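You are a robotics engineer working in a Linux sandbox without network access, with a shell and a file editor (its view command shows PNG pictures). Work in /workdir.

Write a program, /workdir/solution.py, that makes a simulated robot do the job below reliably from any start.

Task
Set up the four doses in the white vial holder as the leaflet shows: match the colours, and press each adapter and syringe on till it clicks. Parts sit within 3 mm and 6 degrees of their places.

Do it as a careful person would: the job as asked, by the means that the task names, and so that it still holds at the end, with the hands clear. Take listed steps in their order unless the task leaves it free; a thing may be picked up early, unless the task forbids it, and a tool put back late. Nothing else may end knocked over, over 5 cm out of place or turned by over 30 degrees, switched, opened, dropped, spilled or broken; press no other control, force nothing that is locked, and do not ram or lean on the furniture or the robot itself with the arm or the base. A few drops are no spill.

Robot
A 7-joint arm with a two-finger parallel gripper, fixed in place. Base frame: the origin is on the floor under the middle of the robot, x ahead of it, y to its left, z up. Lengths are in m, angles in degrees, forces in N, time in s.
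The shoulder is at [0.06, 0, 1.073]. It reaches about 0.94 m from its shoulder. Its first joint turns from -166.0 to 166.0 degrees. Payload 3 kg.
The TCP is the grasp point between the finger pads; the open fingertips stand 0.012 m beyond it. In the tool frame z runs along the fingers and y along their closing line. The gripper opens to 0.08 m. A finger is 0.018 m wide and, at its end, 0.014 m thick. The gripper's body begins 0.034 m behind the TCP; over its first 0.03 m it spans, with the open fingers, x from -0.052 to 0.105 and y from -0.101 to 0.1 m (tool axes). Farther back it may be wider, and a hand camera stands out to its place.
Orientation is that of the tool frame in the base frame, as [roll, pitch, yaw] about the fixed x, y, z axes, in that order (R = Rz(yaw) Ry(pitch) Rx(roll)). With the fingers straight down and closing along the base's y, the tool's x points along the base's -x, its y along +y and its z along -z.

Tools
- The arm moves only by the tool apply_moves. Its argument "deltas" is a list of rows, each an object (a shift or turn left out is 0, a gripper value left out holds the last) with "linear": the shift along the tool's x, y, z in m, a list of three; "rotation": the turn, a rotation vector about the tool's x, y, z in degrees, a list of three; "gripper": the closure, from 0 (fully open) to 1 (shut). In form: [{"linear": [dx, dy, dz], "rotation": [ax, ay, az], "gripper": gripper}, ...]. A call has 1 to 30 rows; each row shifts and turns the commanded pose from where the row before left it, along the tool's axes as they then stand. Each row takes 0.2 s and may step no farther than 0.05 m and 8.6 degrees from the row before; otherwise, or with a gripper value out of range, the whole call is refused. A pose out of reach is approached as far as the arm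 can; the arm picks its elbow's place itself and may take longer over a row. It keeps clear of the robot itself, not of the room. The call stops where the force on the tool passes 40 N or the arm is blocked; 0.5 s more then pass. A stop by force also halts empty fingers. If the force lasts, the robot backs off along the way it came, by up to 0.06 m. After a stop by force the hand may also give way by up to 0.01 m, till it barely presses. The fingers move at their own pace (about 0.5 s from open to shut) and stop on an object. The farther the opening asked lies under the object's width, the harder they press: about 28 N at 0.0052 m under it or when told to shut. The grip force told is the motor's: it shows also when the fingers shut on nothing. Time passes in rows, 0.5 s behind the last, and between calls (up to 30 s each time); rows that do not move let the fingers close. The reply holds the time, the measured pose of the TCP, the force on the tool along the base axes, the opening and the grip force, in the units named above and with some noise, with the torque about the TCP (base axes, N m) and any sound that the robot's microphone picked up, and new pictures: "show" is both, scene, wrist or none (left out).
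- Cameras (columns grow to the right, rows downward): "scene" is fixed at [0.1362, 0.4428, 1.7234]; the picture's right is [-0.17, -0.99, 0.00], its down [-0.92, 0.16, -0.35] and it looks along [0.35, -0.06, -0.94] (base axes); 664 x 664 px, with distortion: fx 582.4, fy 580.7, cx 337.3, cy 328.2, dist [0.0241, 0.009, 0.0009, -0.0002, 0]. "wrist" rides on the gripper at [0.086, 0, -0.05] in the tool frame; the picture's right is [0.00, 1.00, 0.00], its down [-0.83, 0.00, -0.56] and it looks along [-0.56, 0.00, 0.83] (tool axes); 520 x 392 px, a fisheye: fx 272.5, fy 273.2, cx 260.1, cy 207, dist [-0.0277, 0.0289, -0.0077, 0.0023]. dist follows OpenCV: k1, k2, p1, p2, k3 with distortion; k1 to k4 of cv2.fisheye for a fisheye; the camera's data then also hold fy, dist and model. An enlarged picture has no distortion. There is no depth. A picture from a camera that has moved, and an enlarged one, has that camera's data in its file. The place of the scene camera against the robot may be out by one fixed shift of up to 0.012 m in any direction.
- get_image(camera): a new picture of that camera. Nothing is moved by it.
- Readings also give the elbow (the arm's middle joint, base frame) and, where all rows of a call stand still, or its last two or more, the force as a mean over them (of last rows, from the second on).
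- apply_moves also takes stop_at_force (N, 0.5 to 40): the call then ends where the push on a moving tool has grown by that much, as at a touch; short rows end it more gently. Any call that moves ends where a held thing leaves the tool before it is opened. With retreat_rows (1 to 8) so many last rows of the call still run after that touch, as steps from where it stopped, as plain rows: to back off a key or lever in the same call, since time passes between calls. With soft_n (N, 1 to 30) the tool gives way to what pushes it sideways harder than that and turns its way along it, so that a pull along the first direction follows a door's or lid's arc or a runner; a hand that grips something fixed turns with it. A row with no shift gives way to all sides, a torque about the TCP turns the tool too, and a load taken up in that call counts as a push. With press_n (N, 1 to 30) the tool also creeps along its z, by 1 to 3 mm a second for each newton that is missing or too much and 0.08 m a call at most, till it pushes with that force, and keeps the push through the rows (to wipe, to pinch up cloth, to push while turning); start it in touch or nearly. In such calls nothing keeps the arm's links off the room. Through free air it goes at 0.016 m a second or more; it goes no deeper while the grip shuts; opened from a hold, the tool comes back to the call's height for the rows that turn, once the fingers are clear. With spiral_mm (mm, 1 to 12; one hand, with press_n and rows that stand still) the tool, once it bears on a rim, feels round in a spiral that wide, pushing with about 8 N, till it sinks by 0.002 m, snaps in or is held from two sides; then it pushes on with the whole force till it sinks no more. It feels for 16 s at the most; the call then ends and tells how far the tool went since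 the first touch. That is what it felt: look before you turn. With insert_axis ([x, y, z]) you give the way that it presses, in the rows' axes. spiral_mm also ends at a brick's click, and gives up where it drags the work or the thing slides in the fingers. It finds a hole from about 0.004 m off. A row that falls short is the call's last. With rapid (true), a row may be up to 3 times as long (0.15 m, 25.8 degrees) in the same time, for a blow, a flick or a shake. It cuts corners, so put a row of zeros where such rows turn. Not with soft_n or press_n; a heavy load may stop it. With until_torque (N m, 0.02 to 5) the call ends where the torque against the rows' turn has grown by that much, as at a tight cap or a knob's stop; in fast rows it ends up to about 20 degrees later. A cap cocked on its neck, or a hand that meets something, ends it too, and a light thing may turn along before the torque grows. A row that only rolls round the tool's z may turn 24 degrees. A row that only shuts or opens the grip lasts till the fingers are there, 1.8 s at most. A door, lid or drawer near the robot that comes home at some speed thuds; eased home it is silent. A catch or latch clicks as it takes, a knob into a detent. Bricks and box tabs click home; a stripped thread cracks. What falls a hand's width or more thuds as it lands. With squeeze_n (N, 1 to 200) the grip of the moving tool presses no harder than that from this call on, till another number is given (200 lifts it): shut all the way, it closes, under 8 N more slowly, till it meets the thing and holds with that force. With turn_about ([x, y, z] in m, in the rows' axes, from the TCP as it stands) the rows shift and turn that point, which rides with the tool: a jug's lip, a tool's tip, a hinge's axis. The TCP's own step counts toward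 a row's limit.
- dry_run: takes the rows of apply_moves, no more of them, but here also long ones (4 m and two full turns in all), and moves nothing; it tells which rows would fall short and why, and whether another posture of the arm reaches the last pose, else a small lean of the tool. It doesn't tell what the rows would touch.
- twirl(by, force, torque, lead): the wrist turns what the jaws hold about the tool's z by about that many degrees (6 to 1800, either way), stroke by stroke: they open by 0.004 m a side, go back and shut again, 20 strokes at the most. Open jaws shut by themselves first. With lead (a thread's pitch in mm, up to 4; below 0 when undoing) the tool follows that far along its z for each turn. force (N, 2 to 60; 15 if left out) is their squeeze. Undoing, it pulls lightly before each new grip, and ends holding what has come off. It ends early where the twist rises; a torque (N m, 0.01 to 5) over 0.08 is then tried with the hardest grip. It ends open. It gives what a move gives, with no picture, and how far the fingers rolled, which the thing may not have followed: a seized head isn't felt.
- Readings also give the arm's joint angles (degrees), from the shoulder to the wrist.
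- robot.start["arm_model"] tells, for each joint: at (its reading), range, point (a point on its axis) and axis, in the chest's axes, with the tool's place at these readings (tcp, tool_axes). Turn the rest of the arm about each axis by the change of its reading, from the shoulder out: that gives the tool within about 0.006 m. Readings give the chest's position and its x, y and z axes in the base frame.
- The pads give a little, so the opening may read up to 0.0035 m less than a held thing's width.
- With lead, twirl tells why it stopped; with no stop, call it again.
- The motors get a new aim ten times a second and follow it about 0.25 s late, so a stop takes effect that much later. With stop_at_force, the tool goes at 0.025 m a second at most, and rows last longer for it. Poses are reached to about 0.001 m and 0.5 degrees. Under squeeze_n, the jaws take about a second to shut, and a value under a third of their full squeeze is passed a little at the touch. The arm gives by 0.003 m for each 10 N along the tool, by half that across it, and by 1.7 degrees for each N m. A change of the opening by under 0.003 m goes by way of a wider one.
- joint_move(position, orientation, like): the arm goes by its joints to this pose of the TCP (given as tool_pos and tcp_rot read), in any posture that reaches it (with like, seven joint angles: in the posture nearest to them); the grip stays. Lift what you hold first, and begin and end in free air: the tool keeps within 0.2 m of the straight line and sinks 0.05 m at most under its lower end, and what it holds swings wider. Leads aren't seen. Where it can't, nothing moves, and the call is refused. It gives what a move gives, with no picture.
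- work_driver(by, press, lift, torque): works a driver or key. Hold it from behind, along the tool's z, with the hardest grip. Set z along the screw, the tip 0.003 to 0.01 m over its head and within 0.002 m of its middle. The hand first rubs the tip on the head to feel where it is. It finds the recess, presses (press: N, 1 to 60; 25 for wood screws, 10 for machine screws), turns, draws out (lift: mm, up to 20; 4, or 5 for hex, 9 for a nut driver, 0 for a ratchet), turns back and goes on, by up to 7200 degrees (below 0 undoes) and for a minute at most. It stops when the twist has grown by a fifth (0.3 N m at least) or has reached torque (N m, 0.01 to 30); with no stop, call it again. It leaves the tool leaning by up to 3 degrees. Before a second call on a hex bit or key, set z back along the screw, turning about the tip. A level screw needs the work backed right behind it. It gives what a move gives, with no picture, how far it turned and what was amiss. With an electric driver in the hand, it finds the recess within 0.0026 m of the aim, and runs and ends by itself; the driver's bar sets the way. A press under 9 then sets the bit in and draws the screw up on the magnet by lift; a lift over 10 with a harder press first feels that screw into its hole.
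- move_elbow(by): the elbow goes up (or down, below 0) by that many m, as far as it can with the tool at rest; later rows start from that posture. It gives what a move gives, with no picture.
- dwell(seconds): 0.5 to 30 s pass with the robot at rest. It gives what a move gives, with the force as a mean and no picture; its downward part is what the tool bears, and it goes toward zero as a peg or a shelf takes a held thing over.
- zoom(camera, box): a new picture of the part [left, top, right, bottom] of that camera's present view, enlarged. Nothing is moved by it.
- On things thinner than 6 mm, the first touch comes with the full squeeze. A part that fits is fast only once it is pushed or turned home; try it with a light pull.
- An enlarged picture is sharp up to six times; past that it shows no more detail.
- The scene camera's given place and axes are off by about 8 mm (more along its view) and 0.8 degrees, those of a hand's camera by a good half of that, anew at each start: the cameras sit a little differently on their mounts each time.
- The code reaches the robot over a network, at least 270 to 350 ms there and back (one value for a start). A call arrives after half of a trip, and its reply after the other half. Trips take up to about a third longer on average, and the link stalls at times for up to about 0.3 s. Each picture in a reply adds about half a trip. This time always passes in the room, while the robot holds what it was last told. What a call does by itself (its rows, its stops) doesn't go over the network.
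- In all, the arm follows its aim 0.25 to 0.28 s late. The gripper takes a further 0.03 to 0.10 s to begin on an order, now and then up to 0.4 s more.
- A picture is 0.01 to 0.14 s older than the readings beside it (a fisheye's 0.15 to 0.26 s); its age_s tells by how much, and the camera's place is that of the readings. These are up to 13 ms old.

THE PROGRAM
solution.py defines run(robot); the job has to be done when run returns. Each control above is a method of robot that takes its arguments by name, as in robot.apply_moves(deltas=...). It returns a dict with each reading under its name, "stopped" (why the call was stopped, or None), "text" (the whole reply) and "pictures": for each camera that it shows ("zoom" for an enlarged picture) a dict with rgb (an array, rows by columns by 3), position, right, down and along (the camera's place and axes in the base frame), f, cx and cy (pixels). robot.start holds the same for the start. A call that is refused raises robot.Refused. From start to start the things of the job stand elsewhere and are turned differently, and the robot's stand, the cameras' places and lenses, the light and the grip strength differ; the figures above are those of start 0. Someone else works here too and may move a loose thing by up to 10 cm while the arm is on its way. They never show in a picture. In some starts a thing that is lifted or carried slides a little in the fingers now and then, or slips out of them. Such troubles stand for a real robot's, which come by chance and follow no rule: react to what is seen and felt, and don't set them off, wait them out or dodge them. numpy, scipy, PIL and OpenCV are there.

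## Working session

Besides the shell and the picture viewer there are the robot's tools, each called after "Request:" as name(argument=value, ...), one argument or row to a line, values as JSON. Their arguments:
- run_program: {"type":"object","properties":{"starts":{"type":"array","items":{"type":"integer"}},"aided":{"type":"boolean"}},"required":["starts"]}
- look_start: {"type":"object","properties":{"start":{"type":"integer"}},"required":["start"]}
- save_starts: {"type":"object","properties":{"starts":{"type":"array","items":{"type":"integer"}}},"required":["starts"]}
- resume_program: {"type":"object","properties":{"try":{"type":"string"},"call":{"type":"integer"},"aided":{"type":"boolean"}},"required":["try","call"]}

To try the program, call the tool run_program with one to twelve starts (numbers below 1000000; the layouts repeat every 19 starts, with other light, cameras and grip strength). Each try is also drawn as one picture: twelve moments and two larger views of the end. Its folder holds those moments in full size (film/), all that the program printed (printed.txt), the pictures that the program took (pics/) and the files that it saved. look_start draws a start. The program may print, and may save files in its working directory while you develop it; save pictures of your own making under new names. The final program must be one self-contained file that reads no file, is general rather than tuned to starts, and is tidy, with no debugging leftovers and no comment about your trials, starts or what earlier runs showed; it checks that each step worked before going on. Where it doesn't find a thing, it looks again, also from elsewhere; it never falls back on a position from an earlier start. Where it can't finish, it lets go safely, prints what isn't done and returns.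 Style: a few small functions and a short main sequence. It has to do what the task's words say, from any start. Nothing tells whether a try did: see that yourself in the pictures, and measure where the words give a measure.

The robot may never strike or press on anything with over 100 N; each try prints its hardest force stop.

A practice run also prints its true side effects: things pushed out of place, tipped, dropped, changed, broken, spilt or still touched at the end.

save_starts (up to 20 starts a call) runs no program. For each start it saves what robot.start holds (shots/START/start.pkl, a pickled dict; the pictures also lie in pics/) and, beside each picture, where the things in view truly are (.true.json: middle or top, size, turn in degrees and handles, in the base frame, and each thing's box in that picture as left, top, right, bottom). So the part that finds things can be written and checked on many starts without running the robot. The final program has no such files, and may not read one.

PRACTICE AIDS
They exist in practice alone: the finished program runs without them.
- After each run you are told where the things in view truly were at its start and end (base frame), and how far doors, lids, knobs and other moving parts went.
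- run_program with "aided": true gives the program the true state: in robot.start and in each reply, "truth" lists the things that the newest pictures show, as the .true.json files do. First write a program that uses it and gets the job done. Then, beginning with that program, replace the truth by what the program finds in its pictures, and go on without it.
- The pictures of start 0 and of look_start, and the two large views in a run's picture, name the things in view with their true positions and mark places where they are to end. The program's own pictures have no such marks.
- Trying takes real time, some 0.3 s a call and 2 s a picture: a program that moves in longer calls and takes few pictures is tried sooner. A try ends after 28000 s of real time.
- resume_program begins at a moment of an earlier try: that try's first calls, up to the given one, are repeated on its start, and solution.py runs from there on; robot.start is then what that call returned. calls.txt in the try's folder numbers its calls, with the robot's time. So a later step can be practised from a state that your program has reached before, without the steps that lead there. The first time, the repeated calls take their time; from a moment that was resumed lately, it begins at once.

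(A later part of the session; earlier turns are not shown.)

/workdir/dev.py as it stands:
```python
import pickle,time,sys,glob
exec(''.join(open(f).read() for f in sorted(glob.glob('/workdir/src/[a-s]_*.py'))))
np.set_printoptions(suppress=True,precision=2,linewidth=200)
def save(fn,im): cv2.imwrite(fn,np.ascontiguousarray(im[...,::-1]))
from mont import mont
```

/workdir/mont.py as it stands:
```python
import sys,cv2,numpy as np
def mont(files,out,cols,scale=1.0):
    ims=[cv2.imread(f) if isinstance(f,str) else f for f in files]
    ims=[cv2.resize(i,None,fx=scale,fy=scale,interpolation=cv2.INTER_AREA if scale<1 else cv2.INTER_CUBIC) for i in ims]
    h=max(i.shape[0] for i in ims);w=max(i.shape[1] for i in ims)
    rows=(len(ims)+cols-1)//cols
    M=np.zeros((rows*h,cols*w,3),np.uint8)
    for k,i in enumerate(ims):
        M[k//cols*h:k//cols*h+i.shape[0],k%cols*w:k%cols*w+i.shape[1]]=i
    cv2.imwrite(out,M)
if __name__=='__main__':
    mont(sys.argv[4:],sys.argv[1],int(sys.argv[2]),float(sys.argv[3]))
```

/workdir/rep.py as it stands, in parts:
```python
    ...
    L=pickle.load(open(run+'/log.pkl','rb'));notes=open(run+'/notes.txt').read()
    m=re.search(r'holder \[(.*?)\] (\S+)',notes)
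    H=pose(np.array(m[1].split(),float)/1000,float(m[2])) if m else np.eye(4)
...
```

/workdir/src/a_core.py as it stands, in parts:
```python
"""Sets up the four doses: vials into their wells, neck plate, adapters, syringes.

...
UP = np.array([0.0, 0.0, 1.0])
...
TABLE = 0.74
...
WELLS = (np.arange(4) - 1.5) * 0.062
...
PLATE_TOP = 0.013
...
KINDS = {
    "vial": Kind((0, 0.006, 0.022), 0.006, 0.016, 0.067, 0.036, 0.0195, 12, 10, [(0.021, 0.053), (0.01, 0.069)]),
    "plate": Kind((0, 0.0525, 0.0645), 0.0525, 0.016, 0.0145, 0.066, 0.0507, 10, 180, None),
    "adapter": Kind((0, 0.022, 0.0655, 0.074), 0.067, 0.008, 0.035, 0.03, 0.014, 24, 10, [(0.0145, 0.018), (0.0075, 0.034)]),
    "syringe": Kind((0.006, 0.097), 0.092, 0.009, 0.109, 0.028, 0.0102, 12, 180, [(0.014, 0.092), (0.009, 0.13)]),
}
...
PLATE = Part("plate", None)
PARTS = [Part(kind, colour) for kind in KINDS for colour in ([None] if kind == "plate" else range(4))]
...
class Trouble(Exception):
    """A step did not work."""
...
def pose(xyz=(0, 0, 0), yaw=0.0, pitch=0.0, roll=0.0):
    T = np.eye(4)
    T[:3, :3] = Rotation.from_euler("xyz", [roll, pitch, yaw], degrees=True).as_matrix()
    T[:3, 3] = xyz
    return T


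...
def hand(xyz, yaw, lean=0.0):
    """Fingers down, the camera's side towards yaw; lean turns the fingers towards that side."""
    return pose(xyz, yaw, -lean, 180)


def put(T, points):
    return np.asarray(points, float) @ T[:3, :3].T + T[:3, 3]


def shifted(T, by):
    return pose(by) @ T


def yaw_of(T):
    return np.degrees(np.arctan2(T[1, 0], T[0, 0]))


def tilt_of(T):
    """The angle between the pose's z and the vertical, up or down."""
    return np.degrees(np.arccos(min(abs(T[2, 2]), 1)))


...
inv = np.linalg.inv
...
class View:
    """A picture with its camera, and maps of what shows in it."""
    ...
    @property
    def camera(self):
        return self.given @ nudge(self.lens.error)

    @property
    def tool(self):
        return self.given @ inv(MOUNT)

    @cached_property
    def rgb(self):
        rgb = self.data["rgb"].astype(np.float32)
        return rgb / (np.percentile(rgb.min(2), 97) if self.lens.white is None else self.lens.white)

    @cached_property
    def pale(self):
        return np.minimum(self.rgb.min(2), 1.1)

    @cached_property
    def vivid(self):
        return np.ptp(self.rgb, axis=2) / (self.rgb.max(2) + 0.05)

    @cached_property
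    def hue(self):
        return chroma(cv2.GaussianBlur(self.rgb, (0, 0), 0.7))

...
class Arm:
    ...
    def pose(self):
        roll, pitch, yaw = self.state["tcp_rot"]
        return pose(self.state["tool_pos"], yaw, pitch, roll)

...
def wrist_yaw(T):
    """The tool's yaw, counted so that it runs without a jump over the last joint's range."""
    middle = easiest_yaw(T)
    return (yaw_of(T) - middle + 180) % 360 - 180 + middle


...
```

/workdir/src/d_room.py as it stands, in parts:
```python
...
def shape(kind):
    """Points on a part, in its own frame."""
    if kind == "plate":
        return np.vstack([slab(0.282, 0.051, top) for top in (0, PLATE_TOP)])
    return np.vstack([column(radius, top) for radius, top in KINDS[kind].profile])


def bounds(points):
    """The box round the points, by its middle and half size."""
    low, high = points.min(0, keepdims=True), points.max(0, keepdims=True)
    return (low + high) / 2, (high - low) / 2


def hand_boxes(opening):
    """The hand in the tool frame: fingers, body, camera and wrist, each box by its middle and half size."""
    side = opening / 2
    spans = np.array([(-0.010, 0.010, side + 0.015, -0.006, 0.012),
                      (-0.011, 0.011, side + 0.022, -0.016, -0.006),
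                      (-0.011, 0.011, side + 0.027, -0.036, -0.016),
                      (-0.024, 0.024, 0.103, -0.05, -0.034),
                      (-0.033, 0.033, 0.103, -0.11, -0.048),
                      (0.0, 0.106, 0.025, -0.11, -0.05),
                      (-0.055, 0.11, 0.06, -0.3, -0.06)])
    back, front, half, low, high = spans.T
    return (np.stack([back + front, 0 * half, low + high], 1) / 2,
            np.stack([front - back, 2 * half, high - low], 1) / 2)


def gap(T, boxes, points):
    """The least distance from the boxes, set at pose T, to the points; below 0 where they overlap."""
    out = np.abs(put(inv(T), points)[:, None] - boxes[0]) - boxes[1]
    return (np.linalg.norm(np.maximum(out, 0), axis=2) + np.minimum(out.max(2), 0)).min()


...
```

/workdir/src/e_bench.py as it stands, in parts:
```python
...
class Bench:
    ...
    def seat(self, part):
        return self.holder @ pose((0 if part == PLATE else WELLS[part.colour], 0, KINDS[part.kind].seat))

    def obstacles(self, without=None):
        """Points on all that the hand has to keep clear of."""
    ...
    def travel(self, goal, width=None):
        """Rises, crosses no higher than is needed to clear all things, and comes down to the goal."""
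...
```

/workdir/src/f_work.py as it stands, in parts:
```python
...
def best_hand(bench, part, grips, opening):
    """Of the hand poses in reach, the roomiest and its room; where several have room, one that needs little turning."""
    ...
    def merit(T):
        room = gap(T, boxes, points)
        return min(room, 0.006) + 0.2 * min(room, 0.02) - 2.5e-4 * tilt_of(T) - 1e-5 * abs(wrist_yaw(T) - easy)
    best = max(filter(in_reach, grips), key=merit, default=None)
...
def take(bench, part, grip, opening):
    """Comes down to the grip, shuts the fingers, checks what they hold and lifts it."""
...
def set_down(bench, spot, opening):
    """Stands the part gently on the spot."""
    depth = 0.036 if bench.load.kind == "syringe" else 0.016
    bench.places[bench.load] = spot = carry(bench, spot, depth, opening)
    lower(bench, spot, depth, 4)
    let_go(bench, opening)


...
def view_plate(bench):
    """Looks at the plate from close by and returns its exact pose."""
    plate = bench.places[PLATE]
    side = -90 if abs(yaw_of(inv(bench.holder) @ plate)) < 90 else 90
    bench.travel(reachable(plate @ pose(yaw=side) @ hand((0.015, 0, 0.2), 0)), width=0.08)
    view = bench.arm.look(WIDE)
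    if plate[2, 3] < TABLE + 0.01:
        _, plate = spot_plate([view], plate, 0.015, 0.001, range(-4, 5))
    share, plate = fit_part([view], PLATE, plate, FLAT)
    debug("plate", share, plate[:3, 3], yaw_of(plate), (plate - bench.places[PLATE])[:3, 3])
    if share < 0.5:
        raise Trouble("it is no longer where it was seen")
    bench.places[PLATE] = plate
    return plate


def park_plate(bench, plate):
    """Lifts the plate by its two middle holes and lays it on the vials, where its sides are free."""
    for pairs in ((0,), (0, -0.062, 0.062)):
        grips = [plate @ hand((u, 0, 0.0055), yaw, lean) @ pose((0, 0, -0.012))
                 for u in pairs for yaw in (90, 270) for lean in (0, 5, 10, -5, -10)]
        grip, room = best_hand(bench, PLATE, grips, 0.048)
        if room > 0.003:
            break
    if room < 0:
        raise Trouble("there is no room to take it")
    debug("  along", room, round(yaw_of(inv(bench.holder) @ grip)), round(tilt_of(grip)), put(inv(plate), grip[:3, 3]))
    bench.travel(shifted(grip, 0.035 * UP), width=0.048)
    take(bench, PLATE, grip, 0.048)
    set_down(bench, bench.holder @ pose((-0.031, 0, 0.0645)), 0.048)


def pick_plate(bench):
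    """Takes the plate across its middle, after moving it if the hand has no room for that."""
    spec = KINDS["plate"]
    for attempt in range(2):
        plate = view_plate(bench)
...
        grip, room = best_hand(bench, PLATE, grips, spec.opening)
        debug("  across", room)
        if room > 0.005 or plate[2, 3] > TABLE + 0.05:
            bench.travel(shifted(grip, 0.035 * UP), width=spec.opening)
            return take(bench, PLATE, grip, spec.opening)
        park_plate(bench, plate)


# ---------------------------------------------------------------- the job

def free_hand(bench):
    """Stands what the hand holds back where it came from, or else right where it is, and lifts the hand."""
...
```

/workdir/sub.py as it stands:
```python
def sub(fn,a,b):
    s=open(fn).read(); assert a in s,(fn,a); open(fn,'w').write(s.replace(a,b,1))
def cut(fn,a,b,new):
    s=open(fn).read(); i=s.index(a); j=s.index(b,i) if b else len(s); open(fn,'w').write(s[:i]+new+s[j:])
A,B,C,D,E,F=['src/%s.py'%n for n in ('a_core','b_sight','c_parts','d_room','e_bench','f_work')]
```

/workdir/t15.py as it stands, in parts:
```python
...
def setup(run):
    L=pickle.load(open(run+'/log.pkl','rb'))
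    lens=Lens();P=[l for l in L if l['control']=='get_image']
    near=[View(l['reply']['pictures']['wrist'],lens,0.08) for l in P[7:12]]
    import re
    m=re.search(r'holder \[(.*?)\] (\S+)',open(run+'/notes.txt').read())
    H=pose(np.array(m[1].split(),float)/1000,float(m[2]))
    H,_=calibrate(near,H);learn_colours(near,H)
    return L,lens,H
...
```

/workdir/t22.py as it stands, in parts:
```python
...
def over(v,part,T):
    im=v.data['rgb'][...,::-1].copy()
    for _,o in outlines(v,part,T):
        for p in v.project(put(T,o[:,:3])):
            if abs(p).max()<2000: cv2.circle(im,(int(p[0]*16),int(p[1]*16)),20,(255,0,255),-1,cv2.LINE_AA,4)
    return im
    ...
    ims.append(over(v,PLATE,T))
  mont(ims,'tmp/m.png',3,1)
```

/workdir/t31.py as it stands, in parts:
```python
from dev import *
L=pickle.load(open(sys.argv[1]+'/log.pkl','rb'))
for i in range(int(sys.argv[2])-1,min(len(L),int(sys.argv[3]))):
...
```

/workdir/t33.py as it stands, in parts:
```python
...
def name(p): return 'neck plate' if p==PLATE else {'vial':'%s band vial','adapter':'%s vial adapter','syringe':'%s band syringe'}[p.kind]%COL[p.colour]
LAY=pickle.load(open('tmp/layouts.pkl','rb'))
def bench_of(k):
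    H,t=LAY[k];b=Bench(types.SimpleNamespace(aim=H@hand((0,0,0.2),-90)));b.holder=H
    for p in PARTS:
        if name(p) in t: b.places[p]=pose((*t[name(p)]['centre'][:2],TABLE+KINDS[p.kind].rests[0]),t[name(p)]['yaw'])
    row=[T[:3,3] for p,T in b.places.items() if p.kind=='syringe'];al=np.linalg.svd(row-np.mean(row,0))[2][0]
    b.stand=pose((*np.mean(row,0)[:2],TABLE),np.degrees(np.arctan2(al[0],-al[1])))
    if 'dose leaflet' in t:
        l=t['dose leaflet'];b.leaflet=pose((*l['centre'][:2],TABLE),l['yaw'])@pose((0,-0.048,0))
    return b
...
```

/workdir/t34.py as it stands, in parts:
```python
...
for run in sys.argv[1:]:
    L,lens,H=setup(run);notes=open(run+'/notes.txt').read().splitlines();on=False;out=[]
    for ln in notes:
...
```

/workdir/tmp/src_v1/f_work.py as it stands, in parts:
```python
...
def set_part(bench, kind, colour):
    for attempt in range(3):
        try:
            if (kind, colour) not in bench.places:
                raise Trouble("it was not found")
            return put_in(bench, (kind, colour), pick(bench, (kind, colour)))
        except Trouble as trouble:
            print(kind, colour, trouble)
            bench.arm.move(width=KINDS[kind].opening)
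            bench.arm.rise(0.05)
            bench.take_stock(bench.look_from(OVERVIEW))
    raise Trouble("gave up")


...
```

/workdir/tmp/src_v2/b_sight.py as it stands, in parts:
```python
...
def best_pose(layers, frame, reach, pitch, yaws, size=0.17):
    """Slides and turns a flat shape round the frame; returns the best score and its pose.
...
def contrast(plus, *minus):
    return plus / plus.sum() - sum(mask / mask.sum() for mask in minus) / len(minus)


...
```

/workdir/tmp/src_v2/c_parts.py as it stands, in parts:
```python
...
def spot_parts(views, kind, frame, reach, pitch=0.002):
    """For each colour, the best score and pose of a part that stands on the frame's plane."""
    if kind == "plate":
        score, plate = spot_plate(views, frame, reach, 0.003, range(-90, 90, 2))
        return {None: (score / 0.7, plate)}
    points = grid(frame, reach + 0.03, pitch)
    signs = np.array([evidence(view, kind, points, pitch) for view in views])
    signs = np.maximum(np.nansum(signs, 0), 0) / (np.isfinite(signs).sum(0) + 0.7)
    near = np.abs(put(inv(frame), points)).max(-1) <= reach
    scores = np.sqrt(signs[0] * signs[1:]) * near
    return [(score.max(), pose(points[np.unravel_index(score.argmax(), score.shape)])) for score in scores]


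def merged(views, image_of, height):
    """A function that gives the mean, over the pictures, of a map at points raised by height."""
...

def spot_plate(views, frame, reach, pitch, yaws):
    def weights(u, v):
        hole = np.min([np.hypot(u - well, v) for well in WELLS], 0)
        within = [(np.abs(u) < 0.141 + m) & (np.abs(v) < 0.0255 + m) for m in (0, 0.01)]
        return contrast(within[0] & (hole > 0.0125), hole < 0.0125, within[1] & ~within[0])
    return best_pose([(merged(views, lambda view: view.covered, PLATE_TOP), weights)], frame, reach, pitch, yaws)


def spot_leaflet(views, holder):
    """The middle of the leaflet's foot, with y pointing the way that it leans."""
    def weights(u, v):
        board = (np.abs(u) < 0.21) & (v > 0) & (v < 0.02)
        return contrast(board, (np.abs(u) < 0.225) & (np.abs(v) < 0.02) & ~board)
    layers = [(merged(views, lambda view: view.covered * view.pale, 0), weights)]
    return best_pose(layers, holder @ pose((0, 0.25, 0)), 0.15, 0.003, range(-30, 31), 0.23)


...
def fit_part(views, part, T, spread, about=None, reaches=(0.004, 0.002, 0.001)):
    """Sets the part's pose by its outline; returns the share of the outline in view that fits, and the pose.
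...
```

View /workdir/runs/021_start15/film.png

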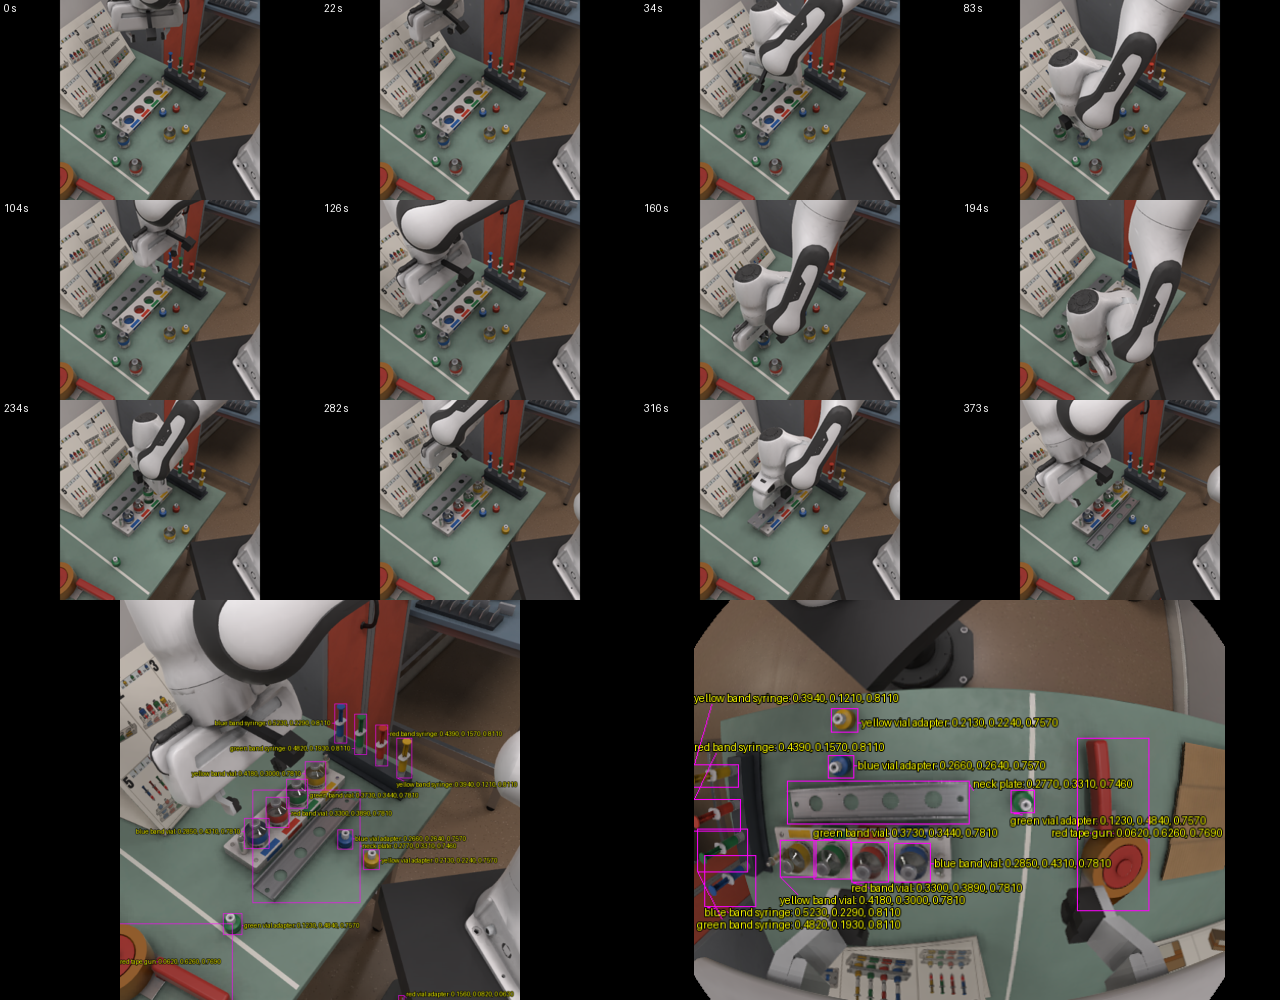

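```bash
cd /workdir; cat > t36.py <<'E'
from dev import *
import re
LAY={}
for run in sorted(glob.glob('runs/01[6-9]_*')+glob.glob('runs/021_*')+glob.glob('runs/015_*')):
    k=int(run.split('start')[1])%19
    L=pickle.load(open(run+'/log.pkl','rb'));m=re.search(r'holder \[(.*?)\] (\S+)',open(run+'/notes.txt').read())
    if not m: continue
    H=pose(np.array(m[1].split(),float)/1000,float(m[2]));t={}
    for l in L[:24]:
        for x in l['reply'].get('truth',[]): t.setdefault(x['name'],x)
    if t: LAY[k]=(H,t)
pickle.dump(LAY,open('tmp/layouts.pkl','wb'))
for k in sorted(LAY):
    H,t=LAY[k];f=lambda n:(put(inv(H),t[n]['centre'])[:2]*1000).round().astype(int).tolist()+[round((t[n].get('yaw',0)-yaw_of(H)+90)%180-90)] if n in t else None
    oth=[(n[:14],f(n)[:2],[round(s*1000) for s in t[n].get('size',[])]) for n in t if not re.search('vial|syringe|plate|leaflet',n) and 'centre' in t[n] and np.hypot(*f(n)[:2])<480]
    print(k,'plate',f('neck plate'),'leaf',f('dose leaflet'),oth)
E
python t36.py; for r in runs/01[6-9]_*; do grep -v stock $r/notes.txt | sed -n '/pick adapter/,$p' | grep pressed | grep -v snap | sed "s|^|$r |"; done | cut -c1-100
```

```text
0 plate [-21, 129, 1] leaf [33, 316, 6] [('red tape gun', [-389, -21], [307, 125, 58])]
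1 plate [9, 119, 4] leaf [-54, 336, 8] [('red tape gun', [-389, -20], [307, 125, 58])]
2 plate [21, 104, 2] leaf [24, 336, -5] [('red tape gun', [-390, -20], [307, 125, 58])]
3 plate [17, 137, 17] leaf [-94, 341, 5] [('red tape gun', [-388, -20], [307, 125, 58])]
4 plate [-76, 132, -6] leaf [-40, 314, -5] [('red tape gun', [-389, -21], [307, 125, 58])]
5 plate [13, 117, -2] leaf [-98, 285, 4] [('red tape gun', [-389, -21], [307, 125, 58])]
6 plate [53, 145, 2] leaf [37, 334, -10] [('red tape gun', [-389, -20], [307, 125, 58])]
7 plate [-9, 124, 5] leaf [1, 339, 0] [('red tape gun', [-388, -22], [307, 125, 58])]
8 plate [-79, 127, 20] leaf [-60, 319, -2] [('red tape gun', [-388, -20], [307, 125, 58])]
9 plate [-4, 111, 4] leaf [-1, 325, -6] [('red tape gun', [-389, -20], [307, 125, 58])]
10 plate [-19, 174, -5] leaf [-1, 344, -6] [('red tape gun', [-389, -21], [307, 125, 58])]
11 plate [9, 98, 2] leaf [-30, 342, 0] [('red tape gun', [-389, -21], [307, 125, 58])]
12 plate [11, 144, -13] leaf [-79, 316, 0] [('red tape gun', [-390, -20], [307, 125, 58])]
13 plate [-8, 116, 2] leaf [8, 281, -2] [('red tape gun', [-390, -20], [307, 125, 58])]
14 plate [8, 147, 3] leaf [41, 336, 6] [('red tape gun', [-390, -21], [307, 125, 58])]
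15 plate [12, 95, 4] leaf [3, 296, 11] [('red tape gun', [-388, -20], [307, 125, 58])]
16 plate [-26, 105, 0] leaf [-99, 278, 2] [('red tape gun', [-389, -21], [307, 125, 58])]
17 plate [-8, 116, 2] leaf [-86, 296, -8] [('red tape gun', [-389, -20], [307, 125, 58])]
18 plate [-65, 137, -11] leaf [37, 342, -8] [('red tape gun', [-390, -20], [307, 125, 58])]
runs/016_start2 [240]   pressed [-1.1 -0.6 12.1] 0.9000 [] [0.6, 0.5, 2.5]
runs/016_start2 [247]   pressed [-0.9  0.7 11.6] 0.6000 [] [0.8, -0.4, 0.1]
runs/016_start2 [290]   pressed [-2.   0.1  8.1] 2.0000 [] [-0.5, 0.2, 1.8]
runs/017_start9 [302]   pressed [-1.7 -0.9  7.2] 1.0000 [] [0.3, 0.8, 0.2]
```

```bash
cd /workdir; cat > e4.py <<'E'
from sub import *
sub(A,'0.006, 0.016, 0.067, 0.036,','0.006, 0.016, 0.069, 0.036,')
sub(A,'''    @cached_property
    def tints(self):''','''    @cached_property
    def sharp(self):
        """How much each pixel lies on an edge (0 to 1)."""
        smooth = cv2.GaussianBlur(self.rgb, (0, 0), 0.8)
        slope = np.linalg.norm(np.hypot(cv2.Sobel(smooth, -1, 1, 0), cv2.Sobel(smooth, -1, 0, 1)), axis=2)
        return slope / (slope + 0.25)

    @cached_property
    def tints(self):''')
sub(C,'''spot_plate(views, frame, reach, 0.003, range(-90, 90, 2))
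        return {None: (score / 0.7, plate)}''','''spot_plate(views, frame, reach, pitch, range(-90, 90, 2))
        return {None: (score / 0.55, plate)}''')
cut(C,'def spot_plate','def spot_leaflet','''def spot_plate(views, frame, reach, pitch, yaws):
    def weights(u, v):
        hole = np.min([np.hypot(u - well, v) for well in WELLS], 0) - 0.0125
        rim = np.maximum(np.abs(u) - 0.141, np.abs(v) - 0.0255)
        plain = (hole > 0.004) & (rim < -0.004)
        return (contrast(np.abs(hole) < 0.8 * pitch, plain) + contrast(np.abs(rim) < 0.8 * pitch, plain)) / 2
    return best_pose([(merged(views, lambda view: view.sharp, PLATE_TOP), weights)], frame, reach, pitch, yaws)


''')
cut(D,'def hand_boxes','def gap','''def hand_boxes(opening):
    """The hand in the tool frame: fingers, body, camera and wrist, each box by its middle and half size."""
    finger = np.array([[(-0.010, 0, -0.006), (0.010, 0.015, 0.012)],
                       [(-0.011, 0, -0.016), (0.011, 0.022, -0.006)],
                       [(-0.011, 0, -0.036), (0.011, 0.027, -0.016)]]) + (0, opening / 2, 0)
    body = np.array([[(-0.024, -0.103, -0.05), (0.024, 0.103, -0.034)],
                     [(-0.033, -0.103, -0.11), (0.033, 0.103, -0.048)],
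                     [(0.0, -0.025, -0.11), (0.106, 0.025, -0.05)],
                     [(-0.055, -0.06, -0.3), (0.11, 0.06, -0.06)]])
    corners = np.vstack([finger, finger * (1, -1, 1), body])
    return corners.mean(1), np.ptp(corners, axis=1) / 2


''')
sub(F,'min(room, 0.006) + 0.2 * min(room, 0.02) - 2.5e-4 * tilt_of(T) - 1e-5 * abs(wrist_yaw(T) - easy)','5 * min(room, 0.005) + 0.2 * min(room, 0.02) - 4e-4 * tilt_of(T) - 2.5e-5 * abs(wrist_yaw(T) - easy)')
sub(F,'''if bench.load.kind == "syringe" else 0.016''','''if bench.load.kind == "syringe" else 0''')
sub(F,'''    if plate[2, 3] < TABLE + 0.01:
        _, plate = spot_plate([view], plate, 0.015, 0.001, range(-4, 5))
''','''    _, plate = spot_plate([view], plate, 0.015, 0.001, range(-4, 5))
''')
sub(F,'''def park_plate(bench, plate):
    """Lifts the plate by its two middle holes and lays it on the vials, where its sides are free."""''','''def grip_across(bench, plate):
    """The best grip across the middle of a plate at this pose, and its room."""
    spec = KINDS["plate"]
    height = spec.grip if plate[2, 3] < TABLE + 0.05 else 0.011
    grips = [plate @ hand((u, 0, height), yaw) for yaw in (0, 180) for u in (0, -0.008, 0.008)]
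    return best_hand(bench, PLATE, grips, spec.opening)


def parking(bench, plate):
    """A free spot near by at which the plate can be taken across its middle; failing that, on top of the vials."""
    points, box = bench.obstacles(PLATE), bounds(shape("plate"))
    spots = [bench.holder @ pose((u, side * v, 0))
             for u in np.arange(-4, 3) * 0.031 for v in np.arange(0.125, 0.17, 0.005) for side in (1, -1)]
    rooms = np.array([min(gap(spot, box, points), grip_across(bench, spot)[1], 0.012) for spot in spots])
    best = np.argmax(rooms - 0.03 * np.linalg.norm(np.array(spots)[:, :3, 3] - plate[:3, 3], axis=1))
    debug("  parking", put(inv(bench.holder), spots[best][:3, 3]), rooms[best])
    return spots[best] if rooms[best] > 0.005 else bench.holder @ pose((-0.031, 0, 0.0645))


def park_plate(bench, plate):
    """Lifts the plate by two of its holes and lays it where its sides are free."""''')
sub(F,'bench.holder @ pose((-0.031, 0, 0.0645)), 0.048)','parking(bench, plate), 0.048)')
cut(F,'    spec = KINDS["plate"]\n    for attempt','\n\n# ---------------------------------------------------------------- the job','''    for attempt in range(3):
        plate = view_plate(bench)
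        grip, room = grip_across(bench, plate)
        debug("  across", room)
        if room > 0.003:
            bench.travel(shifted(grip, 0.035 * UP), width=KINDS["plate"].opening)
            return take(bench, PLATE, grip, KINDS["plate"].opening)
        park_plate(bench, plate)
    raise Trouble("there is no room to take it")
''')
E
python e4.py; cat > t37.py <<'E'
from t33 import *
debug=lambda *a:print('   ',*a)
import dev,t33; dev.debug=debug
for k in sorted(LAY):
    b=bench_of(k);out=[]
    for p in PARTS[:9]:
        if p==PLATE:
            t0=time.time();g,r=grip_across(b,b.places[p]);out.append('across %.1f'%(r*1000))
            if r<=0.003: dev.debug=lambda *a:out.append(a[1:]);parking(b,b.places[p]);out.append('%.1fs'%(time.time()-t0))
        else:
            spec=KINDS[p.kind];base=b.places[p][:3,3]
            g,r=best_hand(b,p,[hand(base+(spec.grip+abs(l)*7e-5)*UP,yaw_of(b.holder)+y,l)@pose(roll=ro) for y in range(0,360,10) for l in (0,-10,10,20,30,40) for ro in ((0,-8,8) if p.kind=='adapter' else (0,))],spec.opening)
            if r<0.005 or tilt_of(g)>1: out.append((p.kind[0],p.colour,round(r*1000,1),round(np.degrees(np.arcsin(g[2,0]))),round(np.degrees(np.arcsin(g[2,1])))))
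        b.places[p]=b.seat(p)
    print(k,*out)
E
python t37.py | sed 's/np.float64//g; s/array//g'
```

```text
0 ('v', 2, (39.3), -10, 0) across 5.0
1 ('v', 2, (32.8), -10, 0) across -2.1 (([-0.  ,  0.14,  0.  ]), (0.012)) 5.1s ('a', 2, (6.8), -10, 0)
2 across -8.9 (([0.03, 0.14, 0.  ]), (0.012)) 8.0s ('a', 3, (80.3), 0, 8)
3 across 12.5
4 across 8.8
5 across -4.2 (([0.03, 0.14, 0.  ]), (0.012)) 7.2s
6 across 20.1
7 across 3.7 ('a', 3, (6.8), 0, 8)
8 ('v', 3, (66.0), 10, 0) across 11.8 ('a', 0, (20.4), 10, 0) ('a', 1, (27.1), 10, 8) ('a', 2, (15.8), 10, 0) ('a', 3, (61.1), 30, 0)
9 across -5.5 (([-0.  ,  0.14,  0.  ]), (0.012)) 9.3s
10 across 30.1 ('a', 0, (11.5), -10, 0) ('a', 1, (10.9), -10, 0)
11 ('v', 0, (66.5), -10, 0) across -11.0 (([-0.  ,  0.14,  0.  ]), (0.012)) 8.2s
12 ('v', 2, (50.8), 20, 0) across 21.7 ('a', 1, (9.2), -10, 0)
13 across -4.4 (([-0.12,  0.13,  0.  ]), (0.011311942618801184)) 8.3s ('a', 1, (6.9), 0, -8) ('a', 2, (5.7), -10, 8) ('a', 3, (51.3), 10, 0)
14 across 24.1 ('a', 0, (4.1), -10, 8)
15 across -12.5 (([-0.  ,  0.14,  0.  ]), (0.012)) 7.9s ('a', 3, (80.4), 10, -8)
16 across -7.8 (([0.06, 0.14, 0.  ]), (0.009056520494268033)) 8.0s ('a', 1, (4.9), 0, 0) ('a', 3, (6.3), 0, -8)
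17 across -4.4 (([-0.03,  0.14,  0.  ]), (0.010999999999999996)) 8.7s
18 across 16.3
```

```bash
cd /workdir; cat > t38.py <<'E'
from t15 import *
LAY=pickle.load(open('tmp/layouts.pkl','rb'));LF={}
for run in sorted(glob.glob('runs/01[6-9]_*')+glob.glob('runs/021_*'))[::-1]:
    k=int(run.split('start')[1])%19
    if k in LF: continue
    L,lens,H=setup(run);V=[View(l['reply']['pictures']['wrist'],lens,0.08) for l in L[:24] if l['control']=='get_image']
    s,T=spot_leaflet(V,H);t=LAY[k][1]['dose leaflet'];LF[k]=T
    print(k,'%.2f'%s,(put(inv(H),T[:3,3])[:2]*1000).round(),round(yaw_of(inv(H)@T)),'centre in foot frame',(put(inv(T),t['centre'])*1000).round(),t['size'],t['tilt'],end=' | ')
    s,P=spot_parts(V,'plate',H,0.34)[None];print('plate %.2f'%s,((P[:3,3]-LAY[k][1]['neck plate']['centre'])[:2]*1000).round())
pickle.dump(LF,open('tmp/leaflets.pkl','wb'))
E
python t38.py | sort -n
```

```text
0 0.66 [ 39. 223.] 6 centre in foot frame [  3.  93. 133.] [0.42, 0.193, 0.265] 0 | plate 1.01 [-0. -2.]
1 0.63 [-33. 247.] 9 centre in foot frame [ -7.  91. 133.] [0.42, 0.193, 0.265] 0 | plate 1.05 [-1.  0.]
2 0.61 [ 12. 244.] -5 centre in foot frame [  4.  92. 133.] [0.42, 0.193, 0.265] 0 | plate 1.04 [-1. -2.]
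3 0.65 [-87. 250.] 5 centre in foot frame [  1.  91. 133.] [0.42, 0.193, 0.265] 0 | plate 1.01 [-2.  0.]
4 0.65 [-51. 223.] -5 centre in foot frame [  3.  91. 133.] [0.42, 0.193, 0.265] 0 | plate 1.10 [0. 0.]
5 0.62 [-93. 193.] 4 centre in foot frame [  1.  92. 133.] [0.42, 0.193, 0.265] 0 | plate 1.09 [-0.  1.]
6 0.64 [ 24. 244.] -10 centre in foot frame [ -3.  91. 133.] [0.42, 0.193, 0.265] 0 | plate 1.08 [-1.  0.]
7 0.64 [  3. 247.] 0 centre in foot frame [ -2.  92. 133.] [0.42, 0.193, 0.265] 0 | plate 1.01 [-1.  0.]
8 0.62 [-66. 226.] -2 centre in foot frame [  3.  93. 133.] [0.42, 0.193, 0.265] 0 | plate 1.09 [-1.  1.]
9 0.63 [-15. 235.] -6 centre in foot frame [  4.  91. 133.] [0.42, 0.193, 0.265] 0 | plate 1.12 [-1. -1.]
10 0.68 [-12. 253.] -6 centre in foot frame [  2.  91. 133.] [0.42, 0.193, 0.265] 0 | plate 1.04 [-1.  1.]
11 0.63 [-30. 250.] 0 centre in foot frame [  0.  92. 133.] [0.42, 0.193, 0.265] 0 | plate 1.05 [-1.  1.]
12 0.65 [-81. 223.] 0 centre in foot frame [  2.  93. 133.] [0.42, 0.193, 0.265] 0 | plate 0.98 [-0. -2.]
13 0.59 [ -3. 190.] -2 centre in foot frame [  8.  92. 133.] [0.42, 0.193, 0.265] 0 | plate 1.03 [-1. -1.]
14 0.66 [ 51. 244.] 6 centre in foot frame [ -0.  92. 133.] [0.42, 0.193, 0.265] 0 | plate 1.04 [-1. -1.]
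15 0.57 [ 18. 205.] 11 centre in foot frame [  2.  92. 133.] [0.42, 0.193, 0.265] 0 | plate 1.03 [-1. -0.]
16 0.62 [-99. 184.] 2 centre in foot frame [  4.  94. 133.] [0.42, 0.193, 0.265] 0 | plate 1.01 [-0.  2.]
17 0.64 [-105.  205.] -8 centre in foot frame [  6.  92. 133.] [0.42, 0.193, 0.265] 0 | plate 1.10 [-1. -2.]
18 0.59 [ 27. 250.] -8 centre in foot frame [ -3.  93. 133.] [0.42, 0.193, 0.265] 0 | plate 1.00 [ 0. -2.]
```

```bash
cd /workdir; sed -i 's/pose((0,-0.048,0))/pose((0,-0.092,0))/' t33.py; sed -i 's/for u in np.arange(-4, 3) \* 0.031 for v in np.arange(0.125, 0.17, 0.005)/for u in (-0.186, -0.062, 0, 0.062) for v in np.arange(0.08, 0.16, 0.005)/' src/f_work.py; python t37.py | sed 's/np.float64//g; s/array//g'
```

```text
0 ('v', 2, (39.3), -10, 0) across -1.9 (([-0.19,  0.1 ,  0.  ]), (0.012)) 10.4s
1 ('v', 2, (32.8), -10, 0) across -2.1 (([-0.  ,  0.14,  0.  ]), (0.012)) 6.1s ('a', 2, (6.8), -10, 0)
2 across -8.9 (([0.  , 0.14, 0.  ]), (0.012)) 9.1s ('a', 3, (80.3), 0, 8)
3 across 12.5
4 across 2.8 (([-0.19,  0.13,  0.  ]), (0.012)) 8.5s
5 across -5.2 (([-0.19,  0.08,  0.  ]), (0.010000000000000175)) 7.2s
6 across 1.8 (([-0.  ,  0.14,  0.  ]), (0.012)) 8.4s
7 across 3.7 ('a', 3, (6.8), 0, 8)
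8 ('v', 3, (66.0), 10, 0) across 8.0 ('a', 0, (20.4), 10, 0) ('a', 1, (27.1), 10, 8) ('a', 2, (15.8), 10, 0) ('a', 3, (61.1), 30, 0)
9 across -5.5 (([-0.06,  0.14,  0.  ]), (0.010885354319715526)) 8.7s
10 across -6.0 (([0.  , 0.15, 0.  ]), (0.012)) 7.7s ('a', 0, (11.5), -10, 0) ('a', 1, (10.9), -10, 0)
11 ('v', 0, (64.5), -10, 0) across -11.0 (([-0.  ,  0.14,  0.  ]), (0.012)) 7.5s
12 ('v', 2, (49.4), 20, 0) across -4.6 (([0.  , 0.13, 0.  ]), (0.004905909817621942)) 4.5s ('a', 1, (9.2), -10, 0)
13 across -8.1 (([-0.19,  0.09,  0.  ]), (0.012)) 7.9s ('a', 1, (6.9), 0, -8) ('a', 2, (5.7), -10, 8) ('a', 3, (51.3), 10, 0)
14 across 2.4 (([0.  , 0.14, 0.  ]), (0.011000000000000107)) 6.5s ('a', 0, (4.1), -10, 8)
15 across -12.5 (([-0.19, -0.13,  0.  ]), (0.012)) 7.8s ('a', 3, (80.4), 10, -8)
16 across -7.8 (([-0.19,  0.08,  0.  ]), (0.010000000000000064)) 7.5s ('a', 1, (4.9), 0, 0) ('a', 3, (6.3), 0, -8)
17 across -7.3 (([-0.19,  0.11,  0.  ]), (0.012)) 8.5s
18 across 16.3
```

```bash
cd /workdir; cat > t39.py <<'E'
from dev import *
import re,os
for run in sys.argv[1:]:
    L=pickle.load(open(run+'/log.pkl','rb'));tg=[(int(m[1]),m[2]) for m in re.finditer(r'\[(\d+)\] (pick \w+ \d|plate) ',open(run+'/notes.txt').read())]
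    last={}
    for i,l in enumerate(L,1):
        r=l['reply']
        if 'tool_pos' in r: tcp=np.array(r['tool_pos'])
        for t in r.get('truth',[]):
            n=t['name'];c=np.array(t['centre'])
            if n in last and np.linalg.norm(c-last[n][0])>0.015 and abs(c[2]-last[n][0][2])<0.002 and c[2]<0.82 and abs(c[2]-0.781)>0.002 and (r.get('grasp_force',0)<5 or np.linalg.norm(c[:2]-tcp[:2])>0.03):
                print(os.path.basename(run),n,((c-last[n][0])[:2]*1000).round(),'between',last[n][1],i,'targets',[b for a,b in tg if a<=last[n][1]][-1:]+[b for a,b in tg if last[n][1]<a<i],'tcp-old',((tcp-last[n][0])*1000).round())
            last[n]=(c,i)
E
python t39.py runs/01[2-9]_* runs/021_start0
```

```text
015_start0 blue band vial [-14. -51.] between 36 37 targets ['plate'] tcp-old [ 1.  1. 86.]
017_start1 red vial adapter [ 43. -52.] between 113 114 targets ['plate'] tcp-old [64. 32. 64.]
017_start7 red band vial [17. 57.] between 42 43 targets ['pick vial 1'] tcp-old [ 1.  0. 86.]
017_start9 neck plate [54. 18.] between 100 101 targets ['plate'] tcp-old [ 0. -2. 34.]
018_start12 neck plate [-33.  47.] between 102 103 targets ['plate'] tcp-old [-3. -1. 45.]
019_start18 neck plate [ 53. -51.] between 102 103 targets ['plate'] tcp-old [-1. -0. 43.]
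021_start0 red band vial [ 59. -78.] between 43 44 targets ['pick vial 1'] tcp-old [ 1. -0. 83.]
```

```bash
cd /workdir; cat > t40.py <<'E'
from t22 import *
ims=[]
for run in sys.argv[1:]:
    L,lens,H=setup(run);V=[View(l['reply']['pictures']['zoom'],lens,0.08) for l in L[-6:] if l['control']=='zoom'][-2:];out=[]
    for p in PARTS[5:]:
        seat=H@pose((WELLS[p.colour],0,KINDS[p.kind].seat))
        s,T=fit_part(V,p,seat,[0.003,0.003,0.003,0.03,0.03,1e-9]);d=inv(seat)@T;h={'adapter':0.017,'syringe':0.065}[p.kind]
        out.append('%.2f %s %.1f'%(s,((put(d,(0,0,h))-h*UP)*1000).round(1),tilt_of(d)))
    print(run[-8:],' | '.join(out[:4]));print('        ',' | '.join(out[4:]))
    if not ims: ims=[over(v,p,seat) for v in V]
mont(ims,'tmp/m.png',2,1)
E
python t40.py runs/019_start{12,14,17,30} runs/018_start{8,11}
```

```text
_start12 0.71 [-0.3  0.1 -0.6] 2.5 | 0.68 [-0.2 -0.2 -0.6] 1.7 | 0.66 [ 0.2 -0.1 -0.9] 2.5 | 0.64 [-0.  -0.1 -0.8] 2.3
         0.52 [-0.2 -0.1 -0.5] 0.7 | 0.72 [-0.1 -0.2 -0.6] 0.4 | 0.71 [ 0.1  0.4 -0.5] 0.5 | 0.52 [ 0.7  0.7 -0.7] 0.1
_start14 0.74 [ 0.  -0.2 -0.6] 2.0 | 0.80 [-0.2 -0.2 -0.4] 1.7 | 0.72 [ 0.  -0.2 -0.5] 2.2 | 0.66 [ 0.2 -0.9  0. ] 1.4
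         0.74 [ 0.1 -0.3 -0.6] 0.4 | 0.85 [ 0.3  0.4 -0.6] 0.5 | 0.79 [ 0.3  0.3 -0.4] 0.4 | 0.48 [ 0.9  0.6 -0.3] 0.4
_start17 0.74 [-0.1 -0.3 -0.2] 1.0 | 0.76 [ 0.7 -0.7 -0. ] 1.0 | 0.73 [-0.5 -0.5 -0.1] 1.5 | 0.69 [-0.1 -0.8  0.2] 1.1
         0.47 [ 0.3  0.3 -0.4] 0.6 | 0.80 [ 1.  -0.4 -0.4] 0.4 | 0.81 [ 0.3  0.  -0.3] 0.8 | 0.66 [ 0.7  0.6 -0.2] 0.4
_start30 0.63 [ 0.2 -0.5  0.1] 2.6 | 0.73 [-0.8  0.8  0. ] 2.4 | 0.67 [-0.1 -0.3 -0.2] 2.7 | 0.65 [-0.1 -0.4 -0. ] 2.5
         0.56 [-0.3  0.1 -0.1] 0.4 | 0.75 [-0.2  1.5 -0.4] 0.6 | 0.80 [-0.1  0.2 -0.1] 0.8 | 0.45 [ 0.5  0.7 -0.2] 0.5
8_start8 0.82 [-0.2 -0.2 -0.3] 2.1 | 0.78 [-0.4  0.3 -0.2] 1.2 | 0.73 [-0.3  0.1 -0.3] 1.7 | 0.68 [-0.2 -0.6 -0.2] 0.7
         0.62 [ 0.1  0.7 -0.6] 0.6 | 0.82 [-0.2  1.3 -0.5] 0.6 | 0.83 [ 0.3  1.  -0.3] 0.5 | 0.53 [ 0.3 -0.3  0.2] 0.3
_start11 0.11 [-2.4 -2.  -1.1] 4.9 | 0.16 [0.9 0.8 2.3] 3.8 | 0.05 [-1.1 -0.1  1.1] 1.0 | 0.10 [ 0.   2.7 -0.7] 1.5
         0.15 [-2.5  2.9 -2. ] 1.9 | 0.08 [ 3.9 -2.8  0.7] 1.8 | 0.07 [ 1.  -3.2 -0.2] 2.0 | 0.13 [-1.1  0.3 -0.3] 5.9
```

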